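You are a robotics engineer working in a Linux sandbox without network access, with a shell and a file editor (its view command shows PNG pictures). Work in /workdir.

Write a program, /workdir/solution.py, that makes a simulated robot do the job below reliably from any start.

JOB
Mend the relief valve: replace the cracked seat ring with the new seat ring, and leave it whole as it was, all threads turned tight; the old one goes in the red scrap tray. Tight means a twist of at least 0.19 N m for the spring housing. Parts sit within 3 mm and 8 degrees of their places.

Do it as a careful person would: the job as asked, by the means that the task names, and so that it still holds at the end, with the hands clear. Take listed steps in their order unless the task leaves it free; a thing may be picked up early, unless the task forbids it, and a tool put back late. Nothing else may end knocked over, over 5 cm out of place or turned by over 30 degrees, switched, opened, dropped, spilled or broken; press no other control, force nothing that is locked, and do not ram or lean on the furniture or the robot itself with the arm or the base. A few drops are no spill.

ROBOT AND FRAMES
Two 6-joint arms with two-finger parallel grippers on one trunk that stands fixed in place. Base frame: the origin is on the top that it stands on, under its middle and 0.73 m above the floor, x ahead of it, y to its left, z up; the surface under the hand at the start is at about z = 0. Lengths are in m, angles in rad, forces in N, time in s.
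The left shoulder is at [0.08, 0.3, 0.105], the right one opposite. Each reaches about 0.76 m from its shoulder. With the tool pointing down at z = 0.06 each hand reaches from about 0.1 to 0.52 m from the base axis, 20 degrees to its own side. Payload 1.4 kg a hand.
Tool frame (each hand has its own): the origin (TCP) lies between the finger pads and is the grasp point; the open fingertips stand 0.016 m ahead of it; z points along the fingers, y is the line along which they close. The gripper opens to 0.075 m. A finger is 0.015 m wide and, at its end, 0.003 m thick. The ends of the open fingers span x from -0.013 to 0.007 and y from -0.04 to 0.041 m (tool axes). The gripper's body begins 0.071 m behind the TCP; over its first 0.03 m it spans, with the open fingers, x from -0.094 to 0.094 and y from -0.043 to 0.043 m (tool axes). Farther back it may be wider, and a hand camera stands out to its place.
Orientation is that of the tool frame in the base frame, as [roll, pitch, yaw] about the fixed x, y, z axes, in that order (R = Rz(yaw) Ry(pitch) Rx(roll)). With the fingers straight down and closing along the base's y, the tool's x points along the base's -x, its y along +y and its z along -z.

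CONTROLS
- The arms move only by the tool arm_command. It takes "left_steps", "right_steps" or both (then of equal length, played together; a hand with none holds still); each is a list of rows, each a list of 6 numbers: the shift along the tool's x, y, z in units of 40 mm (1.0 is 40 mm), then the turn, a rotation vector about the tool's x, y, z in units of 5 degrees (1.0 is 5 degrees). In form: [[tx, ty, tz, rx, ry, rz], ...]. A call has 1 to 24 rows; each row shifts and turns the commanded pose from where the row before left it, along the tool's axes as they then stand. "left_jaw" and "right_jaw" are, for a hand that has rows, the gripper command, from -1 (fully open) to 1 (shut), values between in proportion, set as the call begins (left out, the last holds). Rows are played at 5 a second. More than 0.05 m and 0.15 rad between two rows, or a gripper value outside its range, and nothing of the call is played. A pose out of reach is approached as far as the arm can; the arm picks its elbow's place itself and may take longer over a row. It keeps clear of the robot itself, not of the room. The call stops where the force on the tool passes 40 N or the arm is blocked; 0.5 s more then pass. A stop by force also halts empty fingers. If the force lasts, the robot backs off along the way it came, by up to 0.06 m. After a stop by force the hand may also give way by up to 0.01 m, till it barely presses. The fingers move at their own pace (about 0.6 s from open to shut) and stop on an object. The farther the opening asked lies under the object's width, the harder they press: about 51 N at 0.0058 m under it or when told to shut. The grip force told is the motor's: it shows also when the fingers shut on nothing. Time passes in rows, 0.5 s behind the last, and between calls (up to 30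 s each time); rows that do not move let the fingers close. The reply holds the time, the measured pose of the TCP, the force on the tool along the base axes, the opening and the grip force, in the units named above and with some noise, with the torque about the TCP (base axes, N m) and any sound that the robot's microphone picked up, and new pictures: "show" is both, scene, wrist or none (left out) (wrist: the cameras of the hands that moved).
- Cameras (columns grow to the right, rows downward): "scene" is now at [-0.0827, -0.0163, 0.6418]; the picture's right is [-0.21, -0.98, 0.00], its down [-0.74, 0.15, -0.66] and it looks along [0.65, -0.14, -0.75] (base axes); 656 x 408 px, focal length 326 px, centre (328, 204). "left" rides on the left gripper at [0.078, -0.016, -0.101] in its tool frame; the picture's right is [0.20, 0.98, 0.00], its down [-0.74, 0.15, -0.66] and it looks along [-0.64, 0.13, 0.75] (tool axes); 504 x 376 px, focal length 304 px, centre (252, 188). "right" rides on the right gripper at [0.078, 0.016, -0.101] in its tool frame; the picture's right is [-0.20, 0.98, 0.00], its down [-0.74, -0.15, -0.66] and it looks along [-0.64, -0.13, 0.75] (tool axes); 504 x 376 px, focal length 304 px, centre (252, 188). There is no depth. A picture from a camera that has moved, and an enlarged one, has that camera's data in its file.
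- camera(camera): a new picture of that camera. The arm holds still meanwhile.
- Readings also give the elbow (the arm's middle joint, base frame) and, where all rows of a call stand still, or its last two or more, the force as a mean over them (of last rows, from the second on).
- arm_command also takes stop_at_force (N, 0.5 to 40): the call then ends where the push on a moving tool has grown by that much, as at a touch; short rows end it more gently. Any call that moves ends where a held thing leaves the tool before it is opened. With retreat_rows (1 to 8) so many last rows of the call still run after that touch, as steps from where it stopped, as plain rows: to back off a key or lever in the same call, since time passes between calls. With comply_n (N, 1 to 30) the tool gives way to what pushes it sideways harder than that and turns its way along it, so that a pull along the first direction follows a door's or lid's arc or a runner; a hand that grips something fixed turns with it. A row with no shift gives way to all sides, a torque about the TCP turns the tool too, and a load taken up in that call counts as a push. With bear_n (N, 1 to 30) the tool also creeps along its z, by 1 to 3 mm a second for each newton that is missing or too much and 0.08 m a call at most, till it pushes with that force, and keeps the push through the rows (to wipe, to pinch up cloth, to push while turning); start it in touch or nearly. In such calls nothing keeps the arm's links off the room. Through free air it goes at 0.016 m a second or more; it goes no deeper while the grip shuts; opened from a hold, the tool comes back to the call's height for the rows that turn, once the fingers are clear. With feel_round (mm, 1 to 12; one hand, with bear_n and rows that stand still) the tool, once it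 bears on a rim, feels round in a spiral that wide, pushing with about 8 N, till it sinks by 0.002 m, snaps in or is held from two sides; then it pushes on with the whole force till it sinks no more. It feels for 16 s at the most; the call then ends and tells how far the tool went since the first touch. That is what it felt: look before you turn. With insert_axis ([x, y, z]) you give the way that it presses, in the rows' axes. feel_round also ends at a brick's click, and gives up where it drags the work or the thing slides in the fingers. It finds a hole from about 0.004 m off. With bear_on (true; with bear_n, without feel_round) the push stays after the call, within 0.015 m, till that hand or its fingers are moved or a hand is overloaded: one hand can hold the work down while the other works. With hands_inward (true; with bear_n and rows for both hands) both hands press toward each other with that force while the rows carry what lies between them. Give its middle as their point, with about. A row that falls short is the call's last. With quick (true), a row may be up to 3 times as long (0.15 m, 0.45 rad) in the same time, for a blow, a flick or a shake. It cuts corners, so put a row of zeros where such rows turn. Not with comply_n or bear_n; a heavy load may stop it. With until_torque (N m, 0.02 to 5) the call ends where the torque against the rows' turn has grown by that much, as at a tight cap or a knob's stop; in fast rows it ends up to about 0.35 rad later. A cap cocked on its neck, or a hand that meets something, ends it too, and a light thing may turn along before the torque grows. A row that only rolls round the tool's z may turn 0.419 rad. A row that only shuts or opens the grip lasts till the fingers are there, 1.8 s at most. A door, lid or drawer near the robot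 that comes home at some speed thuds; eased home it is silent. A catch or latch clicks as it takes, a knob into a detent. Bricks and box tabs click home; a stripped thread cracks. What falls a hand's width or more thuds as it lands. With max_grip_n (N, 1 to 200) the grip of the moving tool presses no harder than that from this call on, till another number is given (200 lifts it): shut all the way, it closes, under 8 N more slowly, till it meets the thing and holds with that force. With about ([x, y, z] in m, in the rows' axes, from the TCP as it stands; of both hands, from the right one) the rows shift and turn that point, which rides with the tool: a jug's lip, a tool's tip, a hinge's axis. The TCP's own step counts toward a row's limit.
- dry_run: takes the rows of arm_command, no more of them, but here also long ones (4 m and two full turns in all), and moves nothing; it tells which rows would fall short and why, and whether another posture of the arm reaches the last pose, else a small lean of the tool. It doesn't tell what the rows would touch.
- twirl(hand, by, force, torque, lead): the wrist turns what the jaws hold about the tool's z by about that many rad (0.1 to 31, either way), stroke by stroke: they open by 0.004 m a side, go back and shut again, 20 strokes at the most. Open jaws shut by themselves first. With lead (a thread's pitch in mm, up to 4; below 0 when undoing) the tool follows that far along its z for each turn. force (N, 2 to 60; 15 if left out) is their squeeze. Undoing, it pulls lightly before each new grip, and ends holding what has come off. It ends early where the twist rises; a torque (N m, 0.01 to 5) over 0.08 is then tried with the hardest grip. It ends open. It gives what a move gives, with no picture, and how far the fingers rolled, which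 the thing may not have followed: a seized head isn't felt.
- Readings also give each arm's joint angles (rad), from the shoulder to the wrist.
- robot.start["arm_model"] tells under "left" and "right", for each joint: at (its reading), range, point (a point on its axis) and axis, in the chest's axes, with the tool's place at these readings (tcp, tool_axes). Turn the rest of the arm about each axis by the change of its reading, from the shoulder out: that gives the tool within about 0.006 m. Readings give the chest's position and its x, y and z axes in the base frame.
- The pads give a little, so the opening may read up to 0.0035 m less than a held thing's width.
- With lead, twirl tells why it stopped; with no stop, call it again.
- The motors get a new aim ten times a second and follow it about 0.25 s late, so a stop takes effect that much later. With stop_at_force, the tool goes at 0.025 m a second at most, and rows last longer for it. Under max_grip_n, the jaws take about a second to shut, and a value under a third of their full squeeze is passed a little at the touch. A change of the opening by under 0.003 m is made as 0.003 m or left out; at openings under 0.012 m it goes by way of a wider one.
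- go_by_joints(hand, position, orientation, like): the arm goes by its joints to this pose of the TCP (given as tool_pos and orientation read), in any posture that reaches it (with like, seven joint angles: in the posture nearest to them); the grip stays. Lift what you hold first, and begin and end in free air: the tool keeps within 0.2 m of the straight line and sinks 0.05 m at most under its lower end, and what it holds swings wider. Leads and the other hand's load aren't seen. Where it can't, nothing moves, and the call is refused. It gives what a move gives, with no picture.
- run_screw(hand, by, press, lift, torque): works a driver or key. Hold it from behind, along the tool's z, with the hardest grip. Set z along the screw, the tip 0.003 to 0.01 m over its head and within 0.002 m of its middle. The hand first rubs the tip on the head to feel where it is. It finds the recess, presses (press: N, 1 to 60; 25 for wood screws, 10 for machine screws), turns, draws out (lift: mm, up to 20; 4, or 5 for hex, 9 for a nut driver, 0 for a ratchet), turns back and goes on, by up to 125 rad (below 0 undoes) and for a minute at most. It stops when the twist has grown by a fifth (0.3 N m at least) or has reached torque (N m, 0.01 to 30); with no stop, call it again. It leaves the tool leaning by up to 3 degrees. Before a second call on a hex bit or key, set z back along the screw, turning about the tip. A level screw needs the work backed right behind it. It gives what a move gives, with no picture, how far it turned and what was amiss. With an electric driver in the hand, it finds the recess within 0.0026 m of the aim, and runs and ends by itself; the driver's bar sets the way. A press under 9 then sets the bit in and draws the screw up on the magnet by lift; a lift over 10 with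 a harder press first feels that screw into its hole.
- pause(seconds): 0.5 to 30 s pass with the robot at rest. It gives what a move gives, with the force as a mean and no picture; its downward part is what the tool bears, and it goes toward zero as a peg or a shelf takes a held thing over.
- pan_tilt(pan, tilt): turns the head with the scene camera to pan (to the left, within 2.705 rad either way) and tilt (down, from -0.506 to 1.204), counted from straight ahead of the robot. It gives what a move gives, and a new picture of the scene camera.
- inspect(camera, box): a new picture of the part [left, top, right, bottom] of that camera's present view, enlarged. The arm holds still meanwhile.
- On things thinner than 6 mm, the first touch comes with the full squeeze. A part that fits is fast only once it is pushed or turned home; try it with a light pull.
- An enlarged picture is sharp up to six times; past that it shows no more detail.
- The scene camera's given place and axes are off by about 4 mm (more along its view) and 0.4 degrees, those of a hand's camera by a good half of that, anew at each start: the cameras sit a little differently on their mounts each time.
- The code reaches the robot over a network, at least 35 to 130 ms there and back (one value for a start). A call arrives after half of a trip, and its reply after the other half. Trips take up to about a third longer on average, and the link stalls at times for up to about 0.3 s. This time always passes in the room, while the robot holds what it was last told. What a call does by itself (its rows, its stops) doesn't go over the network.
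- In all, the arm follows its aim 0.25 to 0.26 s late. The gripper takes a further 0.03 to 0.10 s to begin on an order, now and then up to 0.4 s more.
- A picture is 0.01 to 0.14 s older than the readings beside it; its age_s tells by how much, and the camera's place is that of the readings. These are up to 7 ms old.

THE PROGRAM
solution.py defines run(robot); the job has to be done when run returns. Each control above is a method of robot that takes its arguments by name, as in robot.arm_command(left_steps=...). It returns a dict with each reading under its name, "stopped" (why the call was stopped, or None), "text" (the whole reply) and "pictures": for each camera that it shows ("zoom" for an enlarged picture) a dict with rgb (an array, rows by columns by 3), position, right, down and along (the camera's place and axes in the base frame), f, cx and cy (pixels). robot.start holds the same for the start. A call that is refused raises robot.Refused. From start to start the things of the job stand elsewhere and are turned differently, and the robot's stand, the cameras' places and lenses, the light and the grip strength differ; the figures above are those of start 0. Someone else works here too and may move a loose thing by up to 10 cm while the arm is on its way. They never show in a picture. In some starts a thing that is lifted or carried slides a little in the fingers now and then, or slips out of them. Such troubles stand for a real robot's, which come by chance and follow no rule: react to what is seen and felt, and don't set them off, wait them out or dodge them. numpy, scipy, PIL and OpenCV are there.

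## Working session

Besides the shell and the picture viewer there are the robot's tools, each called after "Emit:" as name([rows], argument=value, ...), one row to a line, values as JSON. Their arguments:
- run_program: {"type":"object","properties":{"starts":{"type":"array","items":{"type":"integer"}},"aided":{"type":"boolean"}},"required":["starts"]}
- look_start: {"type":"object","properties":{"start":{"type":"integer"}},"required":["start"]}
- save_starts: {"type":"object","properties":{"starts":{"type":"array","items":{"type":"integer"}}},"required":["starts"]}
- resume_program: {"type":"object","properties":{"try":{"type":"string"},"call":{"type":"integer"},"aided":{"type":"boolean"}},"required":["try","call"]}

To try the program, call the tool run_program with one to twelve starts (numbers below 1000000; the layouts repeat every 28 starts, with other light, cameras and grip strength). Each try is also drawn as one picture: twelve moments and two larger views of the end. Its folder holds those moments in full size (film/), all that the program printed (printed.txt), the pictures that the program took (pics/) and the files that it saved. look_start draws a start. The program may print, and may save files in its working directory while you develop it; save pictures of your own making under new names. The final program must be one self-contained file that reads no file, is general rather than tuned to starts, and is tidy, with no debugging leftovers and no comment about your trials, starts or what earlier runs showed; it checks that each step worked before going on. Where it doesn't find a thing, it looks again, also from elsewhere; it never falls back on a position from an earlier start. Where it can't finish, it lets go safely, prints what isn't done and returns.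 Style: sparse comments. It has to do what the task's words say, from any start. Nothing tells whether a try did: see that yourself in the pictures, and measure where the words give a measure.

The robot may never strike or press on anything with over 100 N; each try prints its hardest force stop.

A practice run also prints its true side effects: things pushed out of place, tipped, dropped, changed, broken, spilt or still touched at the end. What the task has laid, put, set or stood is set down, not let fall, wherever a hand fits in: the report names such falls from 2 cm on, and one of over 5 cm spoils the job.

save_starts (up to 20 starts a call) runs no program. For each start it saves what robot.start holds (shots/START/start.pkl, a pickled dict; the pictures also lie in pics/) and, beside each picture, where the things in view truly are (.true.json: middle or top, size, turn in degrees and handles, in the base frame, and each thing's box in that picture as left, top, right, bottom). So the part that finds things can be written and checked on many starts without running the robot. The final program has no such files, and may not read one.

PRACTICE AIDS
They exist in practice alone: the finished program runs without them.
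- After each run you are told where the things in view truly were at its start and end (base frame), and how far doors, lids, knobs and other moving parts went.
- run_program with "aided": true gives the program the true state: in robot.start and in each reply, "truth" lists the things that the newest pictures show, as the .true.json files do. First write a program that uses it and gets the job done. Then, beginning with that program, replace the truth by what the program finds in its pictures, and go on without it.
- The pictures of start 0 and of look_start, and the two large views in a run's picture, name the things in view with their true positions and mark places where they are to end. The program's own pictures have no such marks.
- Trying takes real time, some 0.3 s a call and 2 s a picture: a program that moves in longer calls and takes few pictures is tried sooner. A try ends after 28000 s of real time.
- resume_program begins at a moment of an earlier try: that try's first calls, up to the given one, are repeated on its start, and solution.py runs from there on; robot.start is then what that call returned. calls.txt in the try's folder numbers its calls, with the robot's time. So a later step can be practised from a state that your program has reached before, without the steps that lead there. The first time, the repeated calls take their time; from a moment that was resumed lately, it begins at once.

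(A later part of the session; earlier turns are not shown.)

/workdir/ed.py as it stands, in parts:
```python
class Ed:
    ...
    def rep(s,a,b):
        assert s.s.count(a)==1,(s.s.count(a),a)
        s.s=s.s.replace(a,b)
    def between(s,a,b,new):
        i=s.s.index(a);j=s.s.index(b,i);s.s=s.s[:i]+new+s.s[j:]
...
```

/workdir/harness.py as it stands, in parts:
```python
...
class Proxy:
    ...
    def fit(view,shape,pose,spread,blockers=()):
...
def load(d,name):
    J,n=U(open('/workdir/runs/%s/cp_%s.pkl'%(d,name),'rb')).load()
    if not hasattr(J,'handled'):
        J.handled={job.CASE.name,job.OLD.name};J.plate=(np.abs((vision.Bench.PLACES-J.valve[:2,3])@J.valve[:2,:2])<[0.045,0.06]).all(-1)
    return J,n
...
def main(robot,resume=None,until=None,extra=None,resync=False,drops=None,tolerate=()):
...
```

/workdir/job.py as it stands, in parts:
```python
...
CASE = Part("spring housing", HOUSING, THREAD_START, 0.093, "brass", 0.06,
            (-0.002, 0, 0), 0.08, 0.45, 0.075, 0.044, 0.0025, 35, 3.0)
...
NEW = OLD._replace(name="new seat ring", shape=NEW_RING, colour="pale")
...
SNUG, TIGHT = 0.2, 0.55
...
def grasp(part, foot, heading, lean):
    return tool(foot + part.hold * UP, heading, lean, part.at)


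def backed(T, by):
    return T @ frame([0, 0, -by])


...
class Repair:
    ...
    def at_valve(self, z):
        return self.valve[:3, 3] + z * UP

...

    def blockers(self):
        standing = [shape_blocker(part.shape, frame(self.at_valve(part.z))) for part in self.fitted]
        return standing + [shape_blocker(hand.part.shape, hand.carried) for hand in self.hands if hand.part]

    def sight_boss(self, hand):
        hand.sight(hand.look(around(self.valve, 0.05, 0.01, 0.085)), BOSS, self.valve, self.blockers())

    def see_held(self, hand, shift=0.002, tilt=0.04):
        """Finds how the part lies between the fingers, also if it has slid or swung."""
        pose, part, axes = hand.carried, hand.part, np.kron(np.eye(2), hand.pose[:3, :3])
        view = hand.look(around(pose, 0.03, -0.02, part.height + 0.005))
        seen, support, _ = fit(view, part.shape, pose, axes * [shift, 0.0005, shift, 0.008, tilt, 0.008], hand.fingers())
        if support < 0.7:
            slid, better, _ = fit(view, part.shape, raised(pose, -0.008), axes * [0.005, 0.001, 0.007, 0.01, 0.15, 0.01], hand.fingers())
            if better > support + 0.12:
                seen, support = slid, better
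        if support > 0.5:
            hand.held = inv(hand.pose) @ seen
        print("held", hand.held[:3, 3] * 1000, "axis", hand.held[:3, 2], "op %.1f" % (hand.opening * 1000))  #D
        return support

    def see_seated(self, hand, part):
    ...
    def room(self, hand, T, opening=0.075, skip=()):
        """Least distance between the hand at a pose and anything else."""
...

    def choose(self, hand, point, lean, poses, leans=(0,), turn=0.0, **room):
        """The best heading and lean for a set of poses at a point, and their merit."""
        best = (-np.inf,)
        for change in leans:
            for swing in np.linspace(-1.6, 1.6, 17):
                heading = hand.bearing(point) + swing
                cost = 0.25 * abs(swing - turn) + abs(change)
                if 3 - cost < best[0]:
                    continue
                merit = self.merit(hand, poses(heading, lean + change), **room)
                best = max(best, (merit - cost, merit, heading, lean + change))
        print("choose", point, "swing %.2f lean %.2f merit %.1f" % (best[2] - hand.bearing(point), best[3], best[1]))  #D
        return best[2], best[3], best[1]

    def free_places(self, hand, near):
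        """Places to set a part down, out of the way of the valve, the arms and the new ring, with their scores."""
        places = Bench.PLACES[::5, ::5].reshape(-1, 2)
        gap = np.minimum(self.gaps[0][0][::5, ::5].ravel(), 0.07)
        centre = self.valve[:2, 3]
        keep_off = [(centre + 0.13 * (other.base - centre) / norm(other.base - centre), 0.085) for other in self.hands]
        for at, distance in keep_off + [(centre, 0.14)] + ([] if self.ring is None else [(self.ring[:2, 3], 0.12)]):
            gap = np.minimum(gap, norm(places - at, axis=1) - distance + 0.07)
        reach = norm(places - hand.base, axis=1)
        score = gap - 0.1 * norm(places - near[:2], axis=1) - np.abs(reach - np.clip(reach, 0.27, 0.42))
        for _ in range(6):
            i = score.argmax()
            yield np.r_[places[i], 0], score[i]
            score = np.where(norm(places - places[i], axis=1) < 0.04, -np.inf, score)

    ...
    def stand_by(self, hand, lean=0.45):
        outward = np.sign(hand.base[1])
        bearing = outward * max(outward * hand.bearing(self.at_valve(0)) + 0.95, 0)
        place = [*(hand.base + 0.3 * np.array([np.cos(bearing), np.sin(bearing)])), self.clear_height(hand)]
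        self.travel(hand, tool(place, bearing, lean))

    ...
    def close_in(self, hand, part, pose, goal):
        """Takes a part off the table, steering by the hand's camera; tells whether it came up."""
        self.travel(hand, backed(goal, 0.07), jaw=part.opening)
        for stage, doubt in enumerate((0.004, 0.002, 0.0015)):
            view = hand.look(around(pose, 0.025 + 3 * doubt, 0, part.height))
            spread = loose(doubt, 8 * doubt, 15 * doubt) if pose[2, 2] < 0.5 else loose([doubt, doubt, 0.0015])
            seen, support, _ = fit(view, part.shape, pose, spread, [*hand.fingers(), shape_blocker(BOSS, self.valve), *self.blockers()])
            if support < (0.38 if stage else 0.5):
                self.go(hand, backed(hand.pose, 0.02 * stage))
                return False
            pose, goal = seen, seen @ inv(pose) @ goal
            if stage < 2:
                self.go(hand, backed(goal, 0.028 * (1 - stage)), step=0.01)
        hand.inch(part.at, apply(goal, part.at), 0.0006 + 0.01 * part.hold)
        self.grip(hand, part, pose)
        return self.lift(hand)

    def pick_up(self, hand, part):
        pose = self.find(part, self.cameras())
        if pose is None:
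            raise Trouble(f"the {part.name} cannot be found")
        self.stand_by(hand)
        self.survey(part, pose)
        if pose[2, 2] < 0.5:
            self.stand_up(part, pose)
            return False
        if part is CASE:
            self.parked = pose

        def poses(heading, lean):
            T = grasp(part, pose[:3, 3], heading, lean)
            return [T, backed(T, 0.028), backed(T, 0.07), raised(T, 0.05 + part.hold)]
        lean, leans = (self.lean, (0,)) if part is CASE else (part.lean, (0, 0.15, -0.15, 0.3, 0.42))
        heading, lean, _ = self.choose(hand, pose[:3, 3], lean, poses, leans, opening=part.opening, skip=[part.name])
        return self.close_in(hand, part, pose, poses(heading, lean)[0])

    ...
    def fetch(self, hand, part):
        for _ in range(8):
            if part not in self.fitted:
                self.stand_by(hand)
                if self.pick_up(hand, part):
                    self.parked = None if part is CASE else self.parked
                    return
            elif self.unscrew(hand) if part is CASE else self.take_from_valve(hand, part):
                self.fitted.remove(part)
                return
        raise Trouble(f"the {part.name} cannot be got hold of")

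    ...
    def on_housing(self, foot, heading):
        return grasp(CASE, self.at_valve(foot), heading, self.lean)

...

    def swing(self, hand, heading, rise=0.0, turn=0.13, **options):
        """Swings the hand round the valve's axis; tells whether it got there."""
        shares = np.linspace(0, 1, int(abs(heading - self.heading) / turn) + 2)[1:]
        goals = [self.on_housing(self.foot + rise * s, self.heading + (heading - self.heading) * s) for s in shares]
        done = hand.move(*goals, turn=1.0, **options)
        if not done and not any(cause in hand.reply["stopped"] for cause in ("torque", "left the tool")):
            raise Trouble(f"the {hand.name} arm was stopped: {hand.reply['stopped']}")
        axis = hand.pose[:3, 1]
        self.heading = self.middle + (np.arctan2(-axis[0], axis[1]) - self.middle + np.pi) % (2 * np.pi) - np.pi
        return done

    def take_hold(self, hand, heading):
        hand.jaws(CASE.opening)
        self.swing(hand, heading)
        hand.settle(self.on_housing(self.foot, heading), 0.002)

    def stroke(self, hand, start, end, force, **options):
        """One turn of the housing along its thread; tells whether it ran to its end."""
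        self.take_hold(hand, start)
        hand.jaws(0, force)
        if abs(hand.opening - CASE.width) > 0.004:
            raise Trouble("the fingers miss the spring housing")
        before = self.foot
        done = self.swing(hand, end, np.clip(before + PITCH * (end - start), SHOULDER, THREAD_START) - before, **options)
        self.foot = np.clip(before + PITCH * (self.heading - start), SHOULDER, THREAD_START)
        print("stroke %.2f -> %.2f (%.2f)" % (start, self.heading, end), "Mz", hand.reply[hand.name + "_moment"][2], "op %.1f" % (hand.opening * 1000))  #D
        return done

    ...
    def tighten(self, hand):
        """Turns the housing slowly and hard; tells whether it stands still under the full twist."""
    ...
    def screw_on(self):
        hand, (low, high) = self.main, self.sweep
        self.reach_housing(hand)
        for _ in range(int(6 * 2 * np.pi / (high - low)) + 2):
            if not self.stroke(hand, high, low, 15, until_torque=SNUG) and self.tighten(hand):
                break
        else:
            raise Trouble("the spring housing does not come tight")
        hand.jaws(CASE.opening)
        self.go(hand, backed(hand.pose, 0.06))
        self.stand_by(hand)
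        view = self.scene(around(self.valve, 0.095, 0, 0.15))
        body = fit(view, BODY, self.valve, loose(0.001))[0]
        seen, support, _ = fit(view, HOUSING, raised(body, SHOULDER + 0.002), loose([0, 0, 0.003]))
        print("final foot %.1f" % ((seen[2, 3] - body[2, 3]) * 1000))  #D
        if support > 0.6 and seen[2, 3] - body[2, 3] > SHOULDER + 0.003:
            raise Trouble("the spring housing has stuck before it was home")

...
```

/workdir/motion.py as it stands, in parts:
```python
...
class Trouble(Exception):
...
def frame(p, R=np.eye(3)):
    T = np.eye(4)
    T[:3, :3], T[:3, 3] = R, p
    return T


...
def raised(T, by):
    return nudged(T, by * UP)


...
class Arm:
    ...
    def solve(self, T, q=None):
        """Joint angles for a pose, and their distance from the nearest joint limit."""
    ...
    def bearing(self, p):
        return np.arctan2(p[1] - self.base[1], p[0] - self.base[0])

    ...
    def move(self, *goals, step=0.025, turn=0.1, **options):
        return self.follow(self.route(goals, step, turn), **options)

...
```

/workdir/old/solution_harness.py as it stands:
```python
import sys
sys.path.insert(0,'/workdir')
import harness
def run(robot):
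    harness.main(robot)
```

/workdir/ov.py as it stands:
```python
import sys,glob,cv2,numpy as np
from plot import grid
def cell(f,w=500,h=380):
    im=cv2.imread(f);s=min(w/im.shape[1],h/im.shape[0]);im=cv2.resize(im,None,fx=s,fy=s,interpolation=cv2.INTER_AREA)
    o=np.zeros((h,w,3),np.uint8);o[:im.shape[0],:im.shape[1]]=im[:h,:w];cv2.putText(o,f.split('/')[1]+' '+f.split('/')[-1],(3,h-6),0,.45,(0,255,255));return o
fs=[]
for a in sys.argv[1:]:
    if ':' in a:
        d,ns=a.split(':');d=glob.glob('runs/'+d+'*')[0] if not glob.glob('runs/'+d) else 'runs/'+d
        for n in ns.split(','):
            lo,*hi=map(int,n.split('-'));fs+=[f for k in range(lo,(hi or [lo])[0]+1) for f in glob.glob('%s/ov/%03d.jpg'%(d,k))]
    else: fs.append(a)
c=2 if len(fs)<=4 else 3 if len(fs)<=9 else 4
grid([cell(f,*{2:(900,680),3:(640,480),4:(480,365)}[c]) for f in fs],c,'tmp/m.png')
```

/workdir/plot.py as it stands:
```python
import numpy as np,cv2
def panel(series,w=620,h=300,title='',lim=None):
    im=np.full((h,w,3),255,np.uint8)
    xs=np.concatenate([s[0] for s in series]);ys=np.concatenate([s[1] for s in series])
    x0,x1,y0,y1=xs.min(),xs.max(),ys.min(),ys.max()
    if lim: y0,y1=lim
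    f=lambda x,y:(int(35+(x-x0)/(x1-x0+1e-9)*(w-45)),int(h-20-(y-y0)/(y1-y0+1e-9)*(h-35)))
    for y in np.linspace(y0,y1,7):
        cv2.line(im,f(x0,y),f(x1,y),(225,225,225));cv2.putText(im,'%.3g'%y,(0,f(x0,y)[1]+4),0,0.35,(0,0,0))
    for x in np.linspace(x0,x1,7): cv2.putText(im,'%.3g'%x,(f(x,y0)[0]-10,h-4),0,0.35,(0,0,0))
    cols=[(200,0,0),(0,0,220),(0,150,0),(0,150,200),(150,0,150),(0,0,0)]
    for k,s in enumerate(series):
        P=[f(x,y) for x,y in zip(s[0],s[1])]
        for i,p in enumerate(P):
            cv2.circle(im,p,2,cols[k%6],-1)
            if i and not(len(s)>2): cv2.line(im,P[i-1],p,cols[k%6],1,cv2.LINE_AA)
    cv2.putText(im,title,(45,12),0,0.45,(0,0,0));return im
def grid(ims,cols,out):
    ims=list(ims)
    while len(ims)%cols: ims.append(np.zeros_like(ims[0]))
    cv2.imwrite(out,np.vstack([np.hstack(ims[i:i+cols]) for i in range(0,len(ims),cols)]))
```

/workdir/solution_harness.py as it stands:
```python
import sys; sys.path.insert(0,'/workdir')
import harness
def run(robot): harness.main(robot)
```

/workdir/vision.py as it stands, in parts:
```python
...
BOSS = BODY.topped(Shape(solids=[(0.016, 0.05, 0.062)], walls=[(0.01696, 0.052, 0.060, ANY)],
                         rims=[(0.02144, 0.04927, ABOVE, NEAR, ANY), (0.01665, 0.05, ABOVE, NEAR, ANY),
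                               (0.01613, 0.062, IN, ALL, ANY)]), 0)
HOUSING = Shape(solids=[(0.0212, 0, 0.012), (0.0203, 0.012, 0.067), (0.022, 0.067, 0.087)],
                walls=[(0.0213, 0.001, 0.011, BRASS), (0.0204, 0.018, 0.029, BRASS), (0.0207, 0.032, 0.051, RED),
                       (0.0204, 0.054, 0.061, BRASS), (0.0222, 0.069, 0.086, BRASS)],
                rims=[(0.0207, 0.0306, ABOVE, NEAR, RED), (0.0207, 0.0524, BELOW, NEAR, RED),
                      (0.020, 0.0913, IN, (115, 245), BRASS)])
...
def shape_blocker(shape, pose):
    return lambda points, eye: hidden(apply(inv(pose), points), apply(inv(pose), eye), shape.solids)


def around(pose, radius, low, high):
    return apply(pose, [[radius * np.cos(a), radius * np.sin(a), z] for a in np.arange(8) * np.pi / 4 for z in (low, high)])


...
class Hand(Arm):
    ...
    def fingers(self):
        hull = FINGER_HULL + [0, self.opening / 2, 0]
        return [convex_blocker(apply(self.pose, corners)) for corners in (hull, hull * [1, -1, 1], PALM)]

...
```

View /workdir/tmp/m.png

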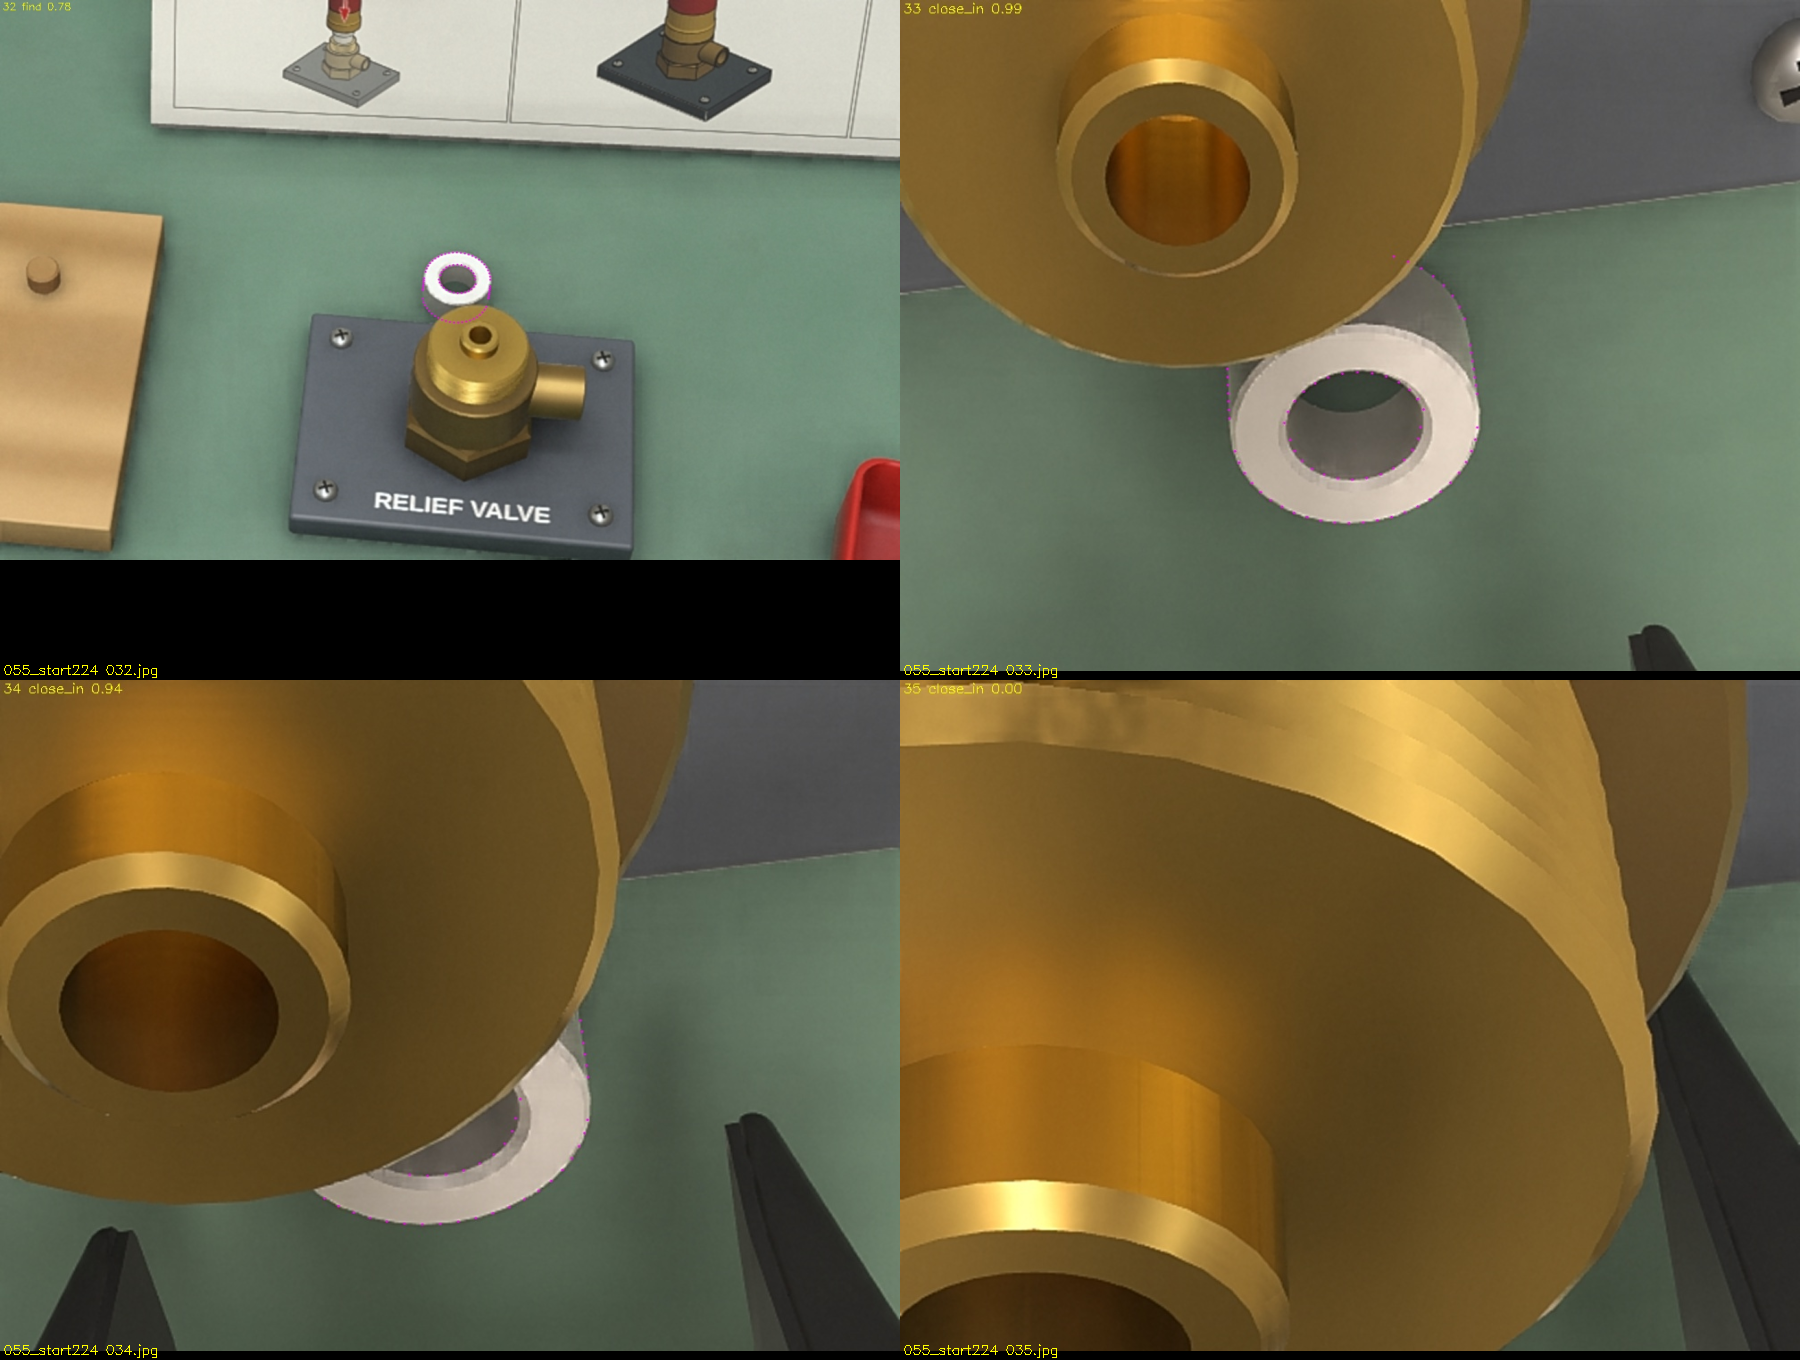

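```bash
cd /workdir && cat > t_hid.py <<'EOF'
import harness, numpy as np
from job import *
np.set_printoptions(precision=1,suppress=True,linewidth=200)
J,n=harness.load('055_start224','failed')
hand=J.main
pose=frame([0.396,-0.014,0])
part=NEW
def poses(heading, lean):
    T = grasp(part, pose[:3, 3], heading, lean)
    return [T, backed(T, 0.028), backed(T, 0.07), raised(T, 0.05 + part.hold)]
sw=np.linspace(-1.6,1.6,17)
print('swing',sw)
for lean in (0.0,0.15,0.3,0.45,0.6,0.72):
    jm=[];rm=[];vis=[]
    for s in sw:
        h=hand.bearing(pose[:3,3])+s
        q=None;a=[];b=[]
        for T in poses(h,lean):
            q,m=hand.solve(T,q);a.append(m/0.05);b.append(J.room(hand,T,opening=part.opening,skip=[part.name])/0.008)
        jm.append(min(a));rm.append(min(b))
        T=poses(h,lean)[0];eye=(T@hand.camera)[:3,3]
        pts=around(pose,0.012,0.002,0.012)
        vis.append(1-shape_blocker(BOSS,J.valve)(pts,eye).mean())
    print('lean',lean);print(' joint',np.array(jm));print(' room ',np.array(rm));print(' vis  ',np.array(vis))
print(hand.limits)
EOF
python t_hid.py
```

```text
swing [-1.6 -1.4 -1.2 -1.  -0.8 -0.6 -0.4 -0.2  0.   0.2  0.4  0.6  0.8  1.   1.2  1.4  1.6]
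lean 0.0
 joint [  1.7   1.    0.1  -0.8  -1.9  -3.2 -20.  -20.  -20.  -20.  -20.   -3.2  -1.8  -0.8   0.2   1.    1.7]
 room  [-1.8 -1.2 -1.  -1.  -1.2 -1.2 -1.  -0.5 -0.5 -0.8 -1.  -1.5 -1.8 -2.  -2.5 -2.6 -2.5]
 vis   [1. 1. 1. 1. 1. 1. 1. 1. 1. 1. 1. 1. 1. 1. 1. 1. 1.]
lean 0.15
 joint [1.4 2.1 2.8 3.4 3.9 4.3 4.6 4.8 4.9 4.8 4.6 4.3 3.9 3.3 2.7 2.1 1.4]
 room  [-1.7 -1.6 -1.3 -1.  -0.6 -0.5 -0.2 -0.5 -0.5 -1.  -1.4 -1.7 -2.  -2.3 -2.4 -2.1 -1.7]
 vis   [1.  1.  1.  1.  1.  0.8 0.4 0.6 1.  1.  1.  1.  1.  1.  1.  1.  1. ]
lean 0.3
 joint [ 0.7  2.8  4.7  6.5  8.   9.2 10.  10.5 10.6 10.5 10.   9.1  7.9  6.4  4.6  2.7  0.6]
 room  [-2.1 -1.6 -1.6 -1.2 -0.8 -0.5 -0.2 -0.5 -0.8 -1.2 -1.7 -2.2 -2.4 -2.4 -2.  -1.6 -1.6]
 vis   [1.  1.  1.  1.  1.  0.2 0.  0.1 0.7 1.  1.  1.  1.  1.  1.  1.  1. ]
lean 0.45
 joint [-0.5  3.   6.2  9.1 11.6 13.5 14.7 15.5 15.7 15.4 14.7 13.4 11.4  8.9  6.1  2.8 -0.7]
 room  [-2.9 -2.6 -2.  -1.6 -1.1 -0.5 -0.2 -0.7 -1.3 -2.1 -2.7 -2.9 -2.7 -2.2 -1.7 -1.7 -2.9]
 vis   [1.  1.  1.  1.  0.8 0.  0.  0.  0.6 1.  1.  1.  1.  1.  1.  1.  1. ]
lean 0.6
 joint [-2.3  2.8  7.3 11.4 14.9 17.6 19.3 20.4 20.7 20.3 19.3 17.5 14.7 11.2  7.1  2.5 -2.6]
 room  [-3.2 -3.2 -3.1 -2.3 -1.6 -0.9 -0.7 -1.5 -2.4 -3.2 -3.2 -3.2 -2.6 -1.9 -1.9 -2.6 -4.6]
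 vis   [1.  1.  1.  1.  0.8 0.  0.  0.  0.6 1.  1.  1.  1.  1.  1.  1.  1. ]
lean 0.72
 joint [-4.4  2.1  7.8 13.  17.5 21.  19.9 18.6 18.2 18.7 20.  19.8 17.3 12.7  7.5  1.8 -4.8]
 room  [-3.2 -3.2 -3.2 -3.1 -2.  -2.3 -1.8 -2.2 -3.2 -3.2 -3.2 -3.2 -2.2 -2.  -2.  -4.9 -5.6]
 vis   [1.  1.  1.  1.  0.8 0.  0.  0.  0.8 1.  1.  1.  1.  1.  1.  1.  1. ]
[[-2.6  3. ]
 [-1.5  2.1]
 [ 0.   3.1]
 [-1.5  1.5]
 [ 0.   3.1]
 [-2.1  2.1]]
```

```bash
cd /workdir && cp job.py old/job_v4b.py && python - <<'EOF'
from ed import Ed
with Ed('job.py') as e:
    e.between('    def tighten(self, hand):','    def screw_on(self):','''    def tighten(self, hand):
        """Turns the housing slowly and hard; tells whether it stands up to the full twist twice running."""
        start = self.middle + 0.3
        return not any(self.stroke(hand, start, start - 0.6, 45, turn=0.02, until_torque=TIGHT) for _ in range(2))

''')
EOF
cat ed.py; grep -n "def tighten" -A8 job.py
```

```text
class Ed:
    def __init__(s,f='job.py'): s.f=f;s.s=open(f).read()
    def rep(s,a,b):
        assert s.s.count(a)==1,(s.s.count(a),a)
        s.s=s.s.replace(a,b)
    def between(s,a,b,new):
        i=s.s.index(a);j=s.s.index(b,i);s.s=s.s[:i]+new+s.s[j:]
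    def __enter__(s): return s
    def __exit__(s,t,*a):
        if t is None: open(s.f,'w').write(s.s)
697:    def tighten(self, hand):
698-        """Turns the housing slowly and hard; tells whether it stands up to the full twist twice running."""
699-        start = self.middle + 0.3
700-        return not any(self.stroke(hand, start, start - 0.6, 45, turn=0.02, until_torque=TIGHT) for _ in range(2))
701-
702-    def screw_on(self):
703-        hand, (low, high) = self.main, self.sweep
704-        self.reach_housing(hand)
705-        for _ in range(int(6 * 2 * np.pi / (high - low)) + 2):
```

```bash
cd /workdir && python - <<'EOF'
from ed import Ed
with Ed('job.py') as e:
    e.between('    def swing(self, hand','    def take_hold','''    def swing(self, hand, heading, rise=0.0, turn=0.13, **options):
        """Swings the hand round the valve's axis; tells whether the twist stopped it."""
        shares = np.linspace(0, 1, int(abs(heading - self.heading) / turn) + 2)[1:]
        goals = [self.on_housing(self.foot + rise * s, self.heading + (heading - self.heading) * s) for s in shares]
        hand.move(*goals, turn=1.0, **options)
        stopped, axis = hand.reply["stopped"] or "", hand.pose[:3, 1]
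        if stopped and "torque" not in stopped and "left the tool" not in stopped:
            raise Trouble(f"the {hand.name} arm was stopped: {stopped}")
        self.heading = self.middle + (np.arctan2(-axis[0], axis[1]) - self.middle + np.pi) % (2 * np.pi) - np.pi
        return "torque" in stopped

''')
    e.rep('"""One turn of the housing along its thread; tells whether it ran to its end."""','"""One turn of the housing along its thread; tells whether the twist stopped it."""')
    e.rep('        done = self.swing(hand, end, np.clip(','        resisted = self.swing(hand, end, np.clip(')
    e.rep('''"op %.1f" % (hand.opening * 1000))  #D
        return done
''','''"op %.1f" % (hand.opening * 1000))  #D
        return resisted
''')
    e.rep('return not any(self.stroke(hand, start, start - 0.6','return all(self.stroke(hand, start, start - 0.6')
    e.rep('if not self.stroke(hand, high, low, 15, until_torque=SNUG) and self.tighten(hand):','if self.stroke(hand, high, low, 15, until_torque=SNUG) and self.tighten(hand):')
    e.rep('''    def sight_boss(self, hand):''','''    def screens(self, part):
        """What may stand between a hand's camera and a part on the table."""
        parked = [] if self.parked is None or part.name == CASE.name else [shape_blocker(HOUSING, self.parked)]
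        return [shape_blocker(BOSS, self.valve), *parked, *self.blockers()]

    def sight_boss(self, hand):''')
    e.between('    def choose(self','    def free_places','''    def choose(self, hand, point, lean, poses, leans=(0,), turn=0.0, drawback=lambda T: 0.0, **room):
        """The best heading and lean for a set of poses at a point, and their merit."""
        best = (-np.inf,)
        for change, swing in product(leans, np.linspace(-1.6, 1.6, 17)):
            heading = hand.bearing(point) + swing
            run = poses(heading, lean + change)
            cost = 0.25 * abs(swing - turn) + abs(change) + drawback(run[0])
            if 3 - cost >= best[0]:
                merit = self.merit(hand, run, **room)
                best = max(best, (merit - cost, merit, heading, lean + change))
        print("choose", point, "swing %.2f lean %.2f merit %.1f" % (best[2] - hand.bearing(point), best[3], best[1]))  #D
        return best[2], best[3], best[1]

''')
    e.rep('''            seen, support, _ = fit(view, part.shape, pose, spread, [*hand.fingers(), shape_blocker(BOSS, self.valve), *self.blockers()])
            if support < (0.38 if stage else 0.5):
''','''            seen, support, knowledge = fit(view, part.shape, pose, spread, hand.fingers() + self.screens(part))
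            if stage and knowledge is None:
                seen = pose
            elif support < (0.38 if stage else 0.5):
''')
    e.rep('''            return [T, backed(T, 0.028), backed(T, 0.07), raised(T, 0.05 + part.hold)]
''','''            return [T, backed(T, 0.028), backed(T, 0.07), raised(T, 0.05 + part.hold)]

        def unseen(T):
            outline = around(pose, part.width / 2, 0, part.height)
            return np.any([screen(outline, (T @ hand.camera)[:3, 3]) for screen in self.screens(part)], 0).mean()
''')
    e.rep('''heading, lean, _ = self.choose(hand, pose[:3, 3], lean, poses, leans, opening=part.opening, skip=[part.name])''',
          '''heading, lean, _ = self.choose(hand, pose[:3, 3], lean, poses, leans, 0, unseen, opening=part.opening, skip=[part.name])''')
EOF
grep -n "== fit_new_ring" runs/055_start224/log.txt; grep -n "== screw_on" runs/055_start22[57]/log.txt
cat > solution.py <<'EOF'
import sys; sys.path.insert(0,'/workdir')
import harness
def run(robot): harness.main(robot,resume=('055_start224','scrap_old_ring'),until='fit_new_ring')
EOF
```

```text
77:[146 272] == fit_new_ring
runs/055_start225/log.txt:190:[308 437] == screw_on
runs/055_start227/log.txt:185:[286 405] == screw_on
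```

```bash
cd /workdir && python - <<'EOF'
from ed import Ed
with Ed('job.py') as e:
    e.rep('    def pick_up(self, hand, part):','    def pick_up(self, hand, part, turn):')
    e.rep('poses, leans, 0, unseen, opening','poses, leans, turn, unseen, opening')
    e.rep('''        for _ in range(8):
            if part not in self.fitted:
                self.stand_by(hand)
                if self.pick_up(hand, part):''','''        for turn in (0, 0, -0.8, 0.8, 0, -1.4, 1.4, 0):
            if part not in self.fitted:
                self.stand_by(hand)
                if self.pick_up(hand, part, turn):''')
EOF
python -c "import job"
```

```text
(no output)
```

Emit:
resume_program(try="055_start224", call=146)

```text
start 224: the program ran to its end; ended at 313 s after 44 calls; force stops 0; side effects: rf poppet is still touched; picture: runs/056_start224/film.png
truly, at the start (base frame, m): spring housing middle [0.33, -0.02, 0.097], turned -90.0 degrees; scrap top [0.259, -0.209, 0.004], turned -99.0 degrees; small parts board middle [0.34, 0.2, 0.015], turned -90.0 degrees; red scrap tray middle [0.259, -0.209, 0.018], turned -99.0 degrees; hex key set middle [0.54, 0.4, 0.014], turned -80.0 degrees; spring clamp middle [0.369, 0.5, 0.012], turned -20.0 degrees; ear defenders middle [0.42, -0.51, 0.041], turned -78.0 degrees; relief valve leaflet middle [0.572, -0.092, 0.133], turned -87.0 degrees
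truly, at the end (base frame, m): new seat ring middle [0.33, -0.02, 0.068], turned -70.0 degrees; spring housing middle [0.186, -0.027, 0.047], turned -55.0 degrees; cracked seat ring middle [0.261, -0.21, 0.01], turned -112.0 degrees; scrap top [0.259, -0.209, 0.004], turned -99.0 degrees; small parts board middle [0.34, 0.2, 0.015], turned -90.0 degrees; ear defenders middle [0.42, -0.51, 0.041], turned -78.0 degrees; red scrap tray middle [0.259, -0.209, 0.018], turned -99.0 degrees; spring clamp middle [0.369, 0.5, 0.012], turned -20.0 degrees; hex key set middle [0.54, 0.4, 0.014], turned -80.0 degrees; relief valve leaflet middle [0.572, -0.092, 0.133], turned -87.0 degrees
```

```bash
cd /workdir && cut -c1-130 runs/056_start224/log.txt | head -30; python ov.py 056_start224:2-5
```

```text
[146 0] == fit_new_ring
[149 273]   fit001 find sup 0.76 [-1.9  0.5 -0.1  0.   0.   0. ]
[151 276] choose [ 0.4  -0.02  0.  ] swing -0.60 lean 0.15 merit -0.2
[154 281]   fit002 close_in sup 0.99 [ 0.1 -1.3 -0.5  0.   0.   0. ]
[156 283]   fit003 close_in sup 0.96 [-0.6  0.6  0.   0.   0.   0. ]
[158 284]   fit004 close_in sup 0.86 [ 0.   0.1 -0.1  0.   0.   0. ]
[162 289]   fit005 see_held sup 0.67 [ 0.1  0.   0.2  0.2 -9.3 -0. ]
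[162 289]   fit006 see_held sup 0.67 [  0.4   0.    8.    0.4 -14.1  -0.1]
[162 289] held [ 0.61 -0.04 20.25] axis [-0.14  0.   -0.99] op 24.0
[164 290]   fit007 see_held sup 0.95 [-0.1 -0.6 -0.1  0.1 -2.9 -0. ]
[164 290] held [ 0.75  0.03 20.05] axis [-0.14  0.   -0.99] op 24.0
[164 290] lift risen 11.8 slid [ 0.14  0.07 -0.2  -1.29 -3.21  0.1 ] op 24.0
[164 290] choose [ 0.33 -0.03  0.06] swing 0.00 lean 0.14 merit 3.0
[168 295]   fit008 see_held sup 0.67 [ -0.5  -1.    0.6  14.4 -15.7   0. ]
[168 295]   fit009 see_held sup 0.49 [   3.8    1.7   -1.  -107.2  112.2   -1. ]
[168 295] held [ 1.    0.21 19.23] axis [-0.12  0.   -0.99] op 24.0
[169 295]   fit010 sight_boss.s sup 0.89 [-0.5  0.2  0.7  0.7 -1.1  2.1]
[171 297]   fit011 sight_boss.s sup 0.97 [-0.1  0.  -0.1  0.8  1.2 -0.7]
[172 297]   fit012 see_held sup 0.73 [-0.2  0.2 -0.   0.1 -2.  -0. ]
[172 297] held [ 1.01  0.1  19.24] axis [-0.12  0.01 -0.99] op 24.0
[172 297] miss [-0.9  -0.95 -1.86]
[180 303]   fit013 sight_boss.s sup 0.97 [ 0.4 -0.6 -0.2 -0.7  0.1 -1.2]
[181 303]   fit014 see_held sup 0.71 [ 0.  -0.1 -0.  -0.  -1.3 -0. ]
[181 303] held [ 0.99  0.1  19.28] axis [-0.11  0.01 -0.99] op 24.0
[181 303] miss [-0.33 -0.68 -1.37]
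[183 305]   fit015 sight_boss.s sup 0.98 [ 0.3 -0.5 -0.5 -1.5  0.2 -0.6]
[184 305]   fit016 see_held sup 0.70 [ -0.6   0.5  -0.1   9.5 -12.4  -0.1]
[184 305] held [ 0.78  0.07 19.35] axis [-0.1   0.01 -1.  ] op 24.0
[184 305] down 0 [-0.74  0.17 -0.03]
[188 309]   fit017 see_seated.s sup 0.88 [ 0.8 -0.4  1.2  1.6 -1.7 -1.1]
```

View /workdir/tmp/m.png

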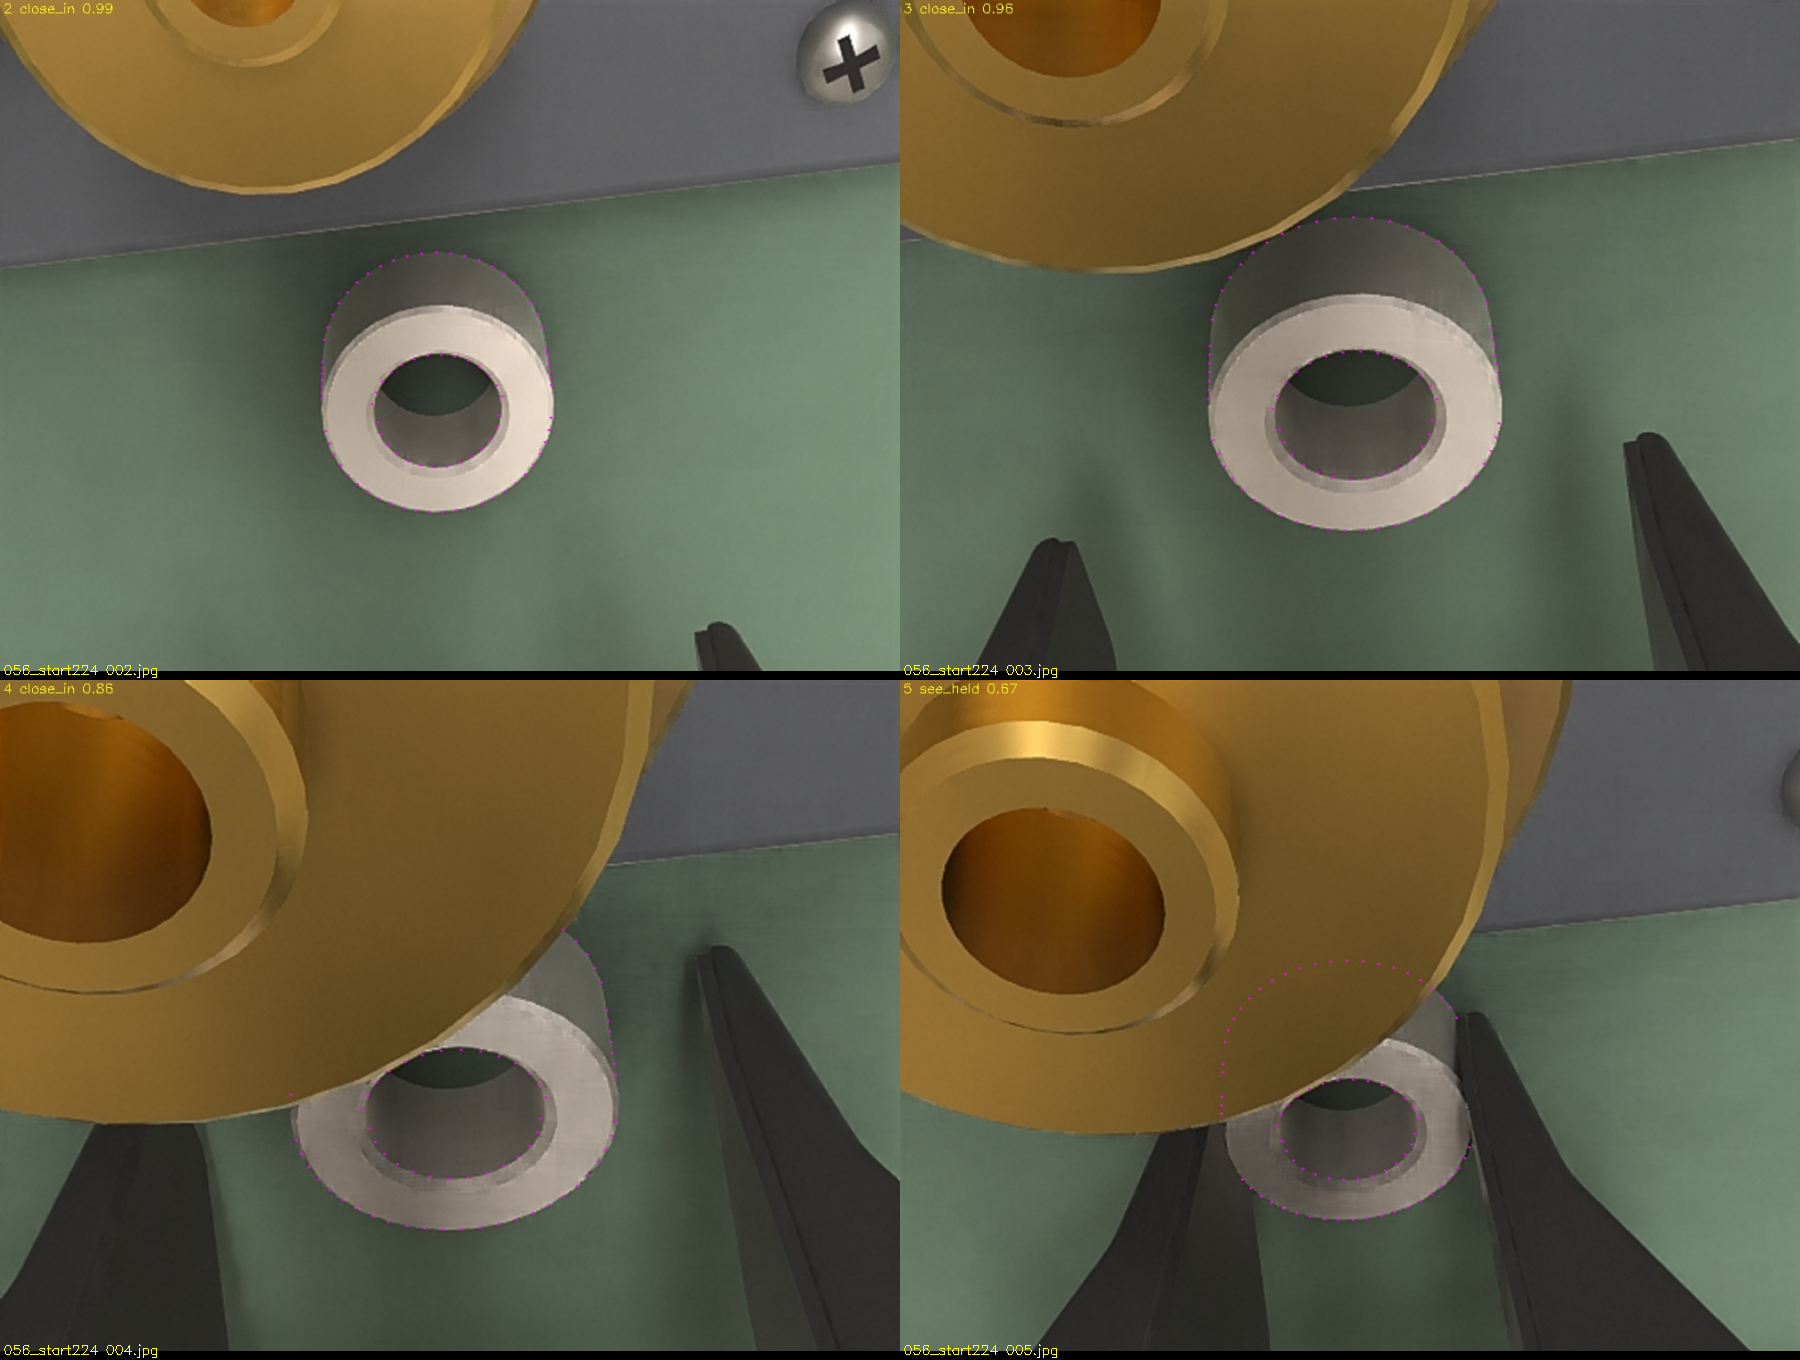

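```bash
cd /workdir && python - <<'EOF'
from ed import Ed
with Ed('job.py') as e:
    e.between('    def blockers(self):','    def sight_boss(self','''    def stacked(self):
        return [shape_blocker(part.shape, frame(self.at_valve(part.z))) for part in self.fitted]

    def blockers(self):
        """What may hide the valve's body from a camera."""
        return self.stacked() + [shape_blocker(hand.part.shape, hand.carried) for hand in self.hands if hand.part]

    def screens(self, part):
        """What may hide a part on the table from a camera."""
        parked = [] if self.parked is None or part.name == CASE.name else [shape_blocker(HOUSING, self.parked)]
        return [shape_blocker(BOSS, self.valve), *self.stacked(), *parked]

''')
    e.rep('''        seen, support, _ = fit(view, part.shape, pose, axes * [shift, 0.0005, shift, 0.008, tilt, 0.008], hand.fingers())
''','''        blockers = hand.fingers() + (self.screens(part) if pose[2, 3] < 0.04 else [])
        seen, support, _ = fit(view, part.shape, pose, axes * [shift, 0.0005, shift, 0.008, tilt, 0.008], blockers)
''')
    e.rep('''axes * [0.005, 0.001, 0.007, 0.01, 0.15, 0.01], hand.fingers())''','''axes * [0.005, 0.001, 0.007, 0.01, 0.15, 0.01], blockers)''')
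EOF
python -c "import job" && cp solution_harness.py solution.py
```

```text
(no output)
```

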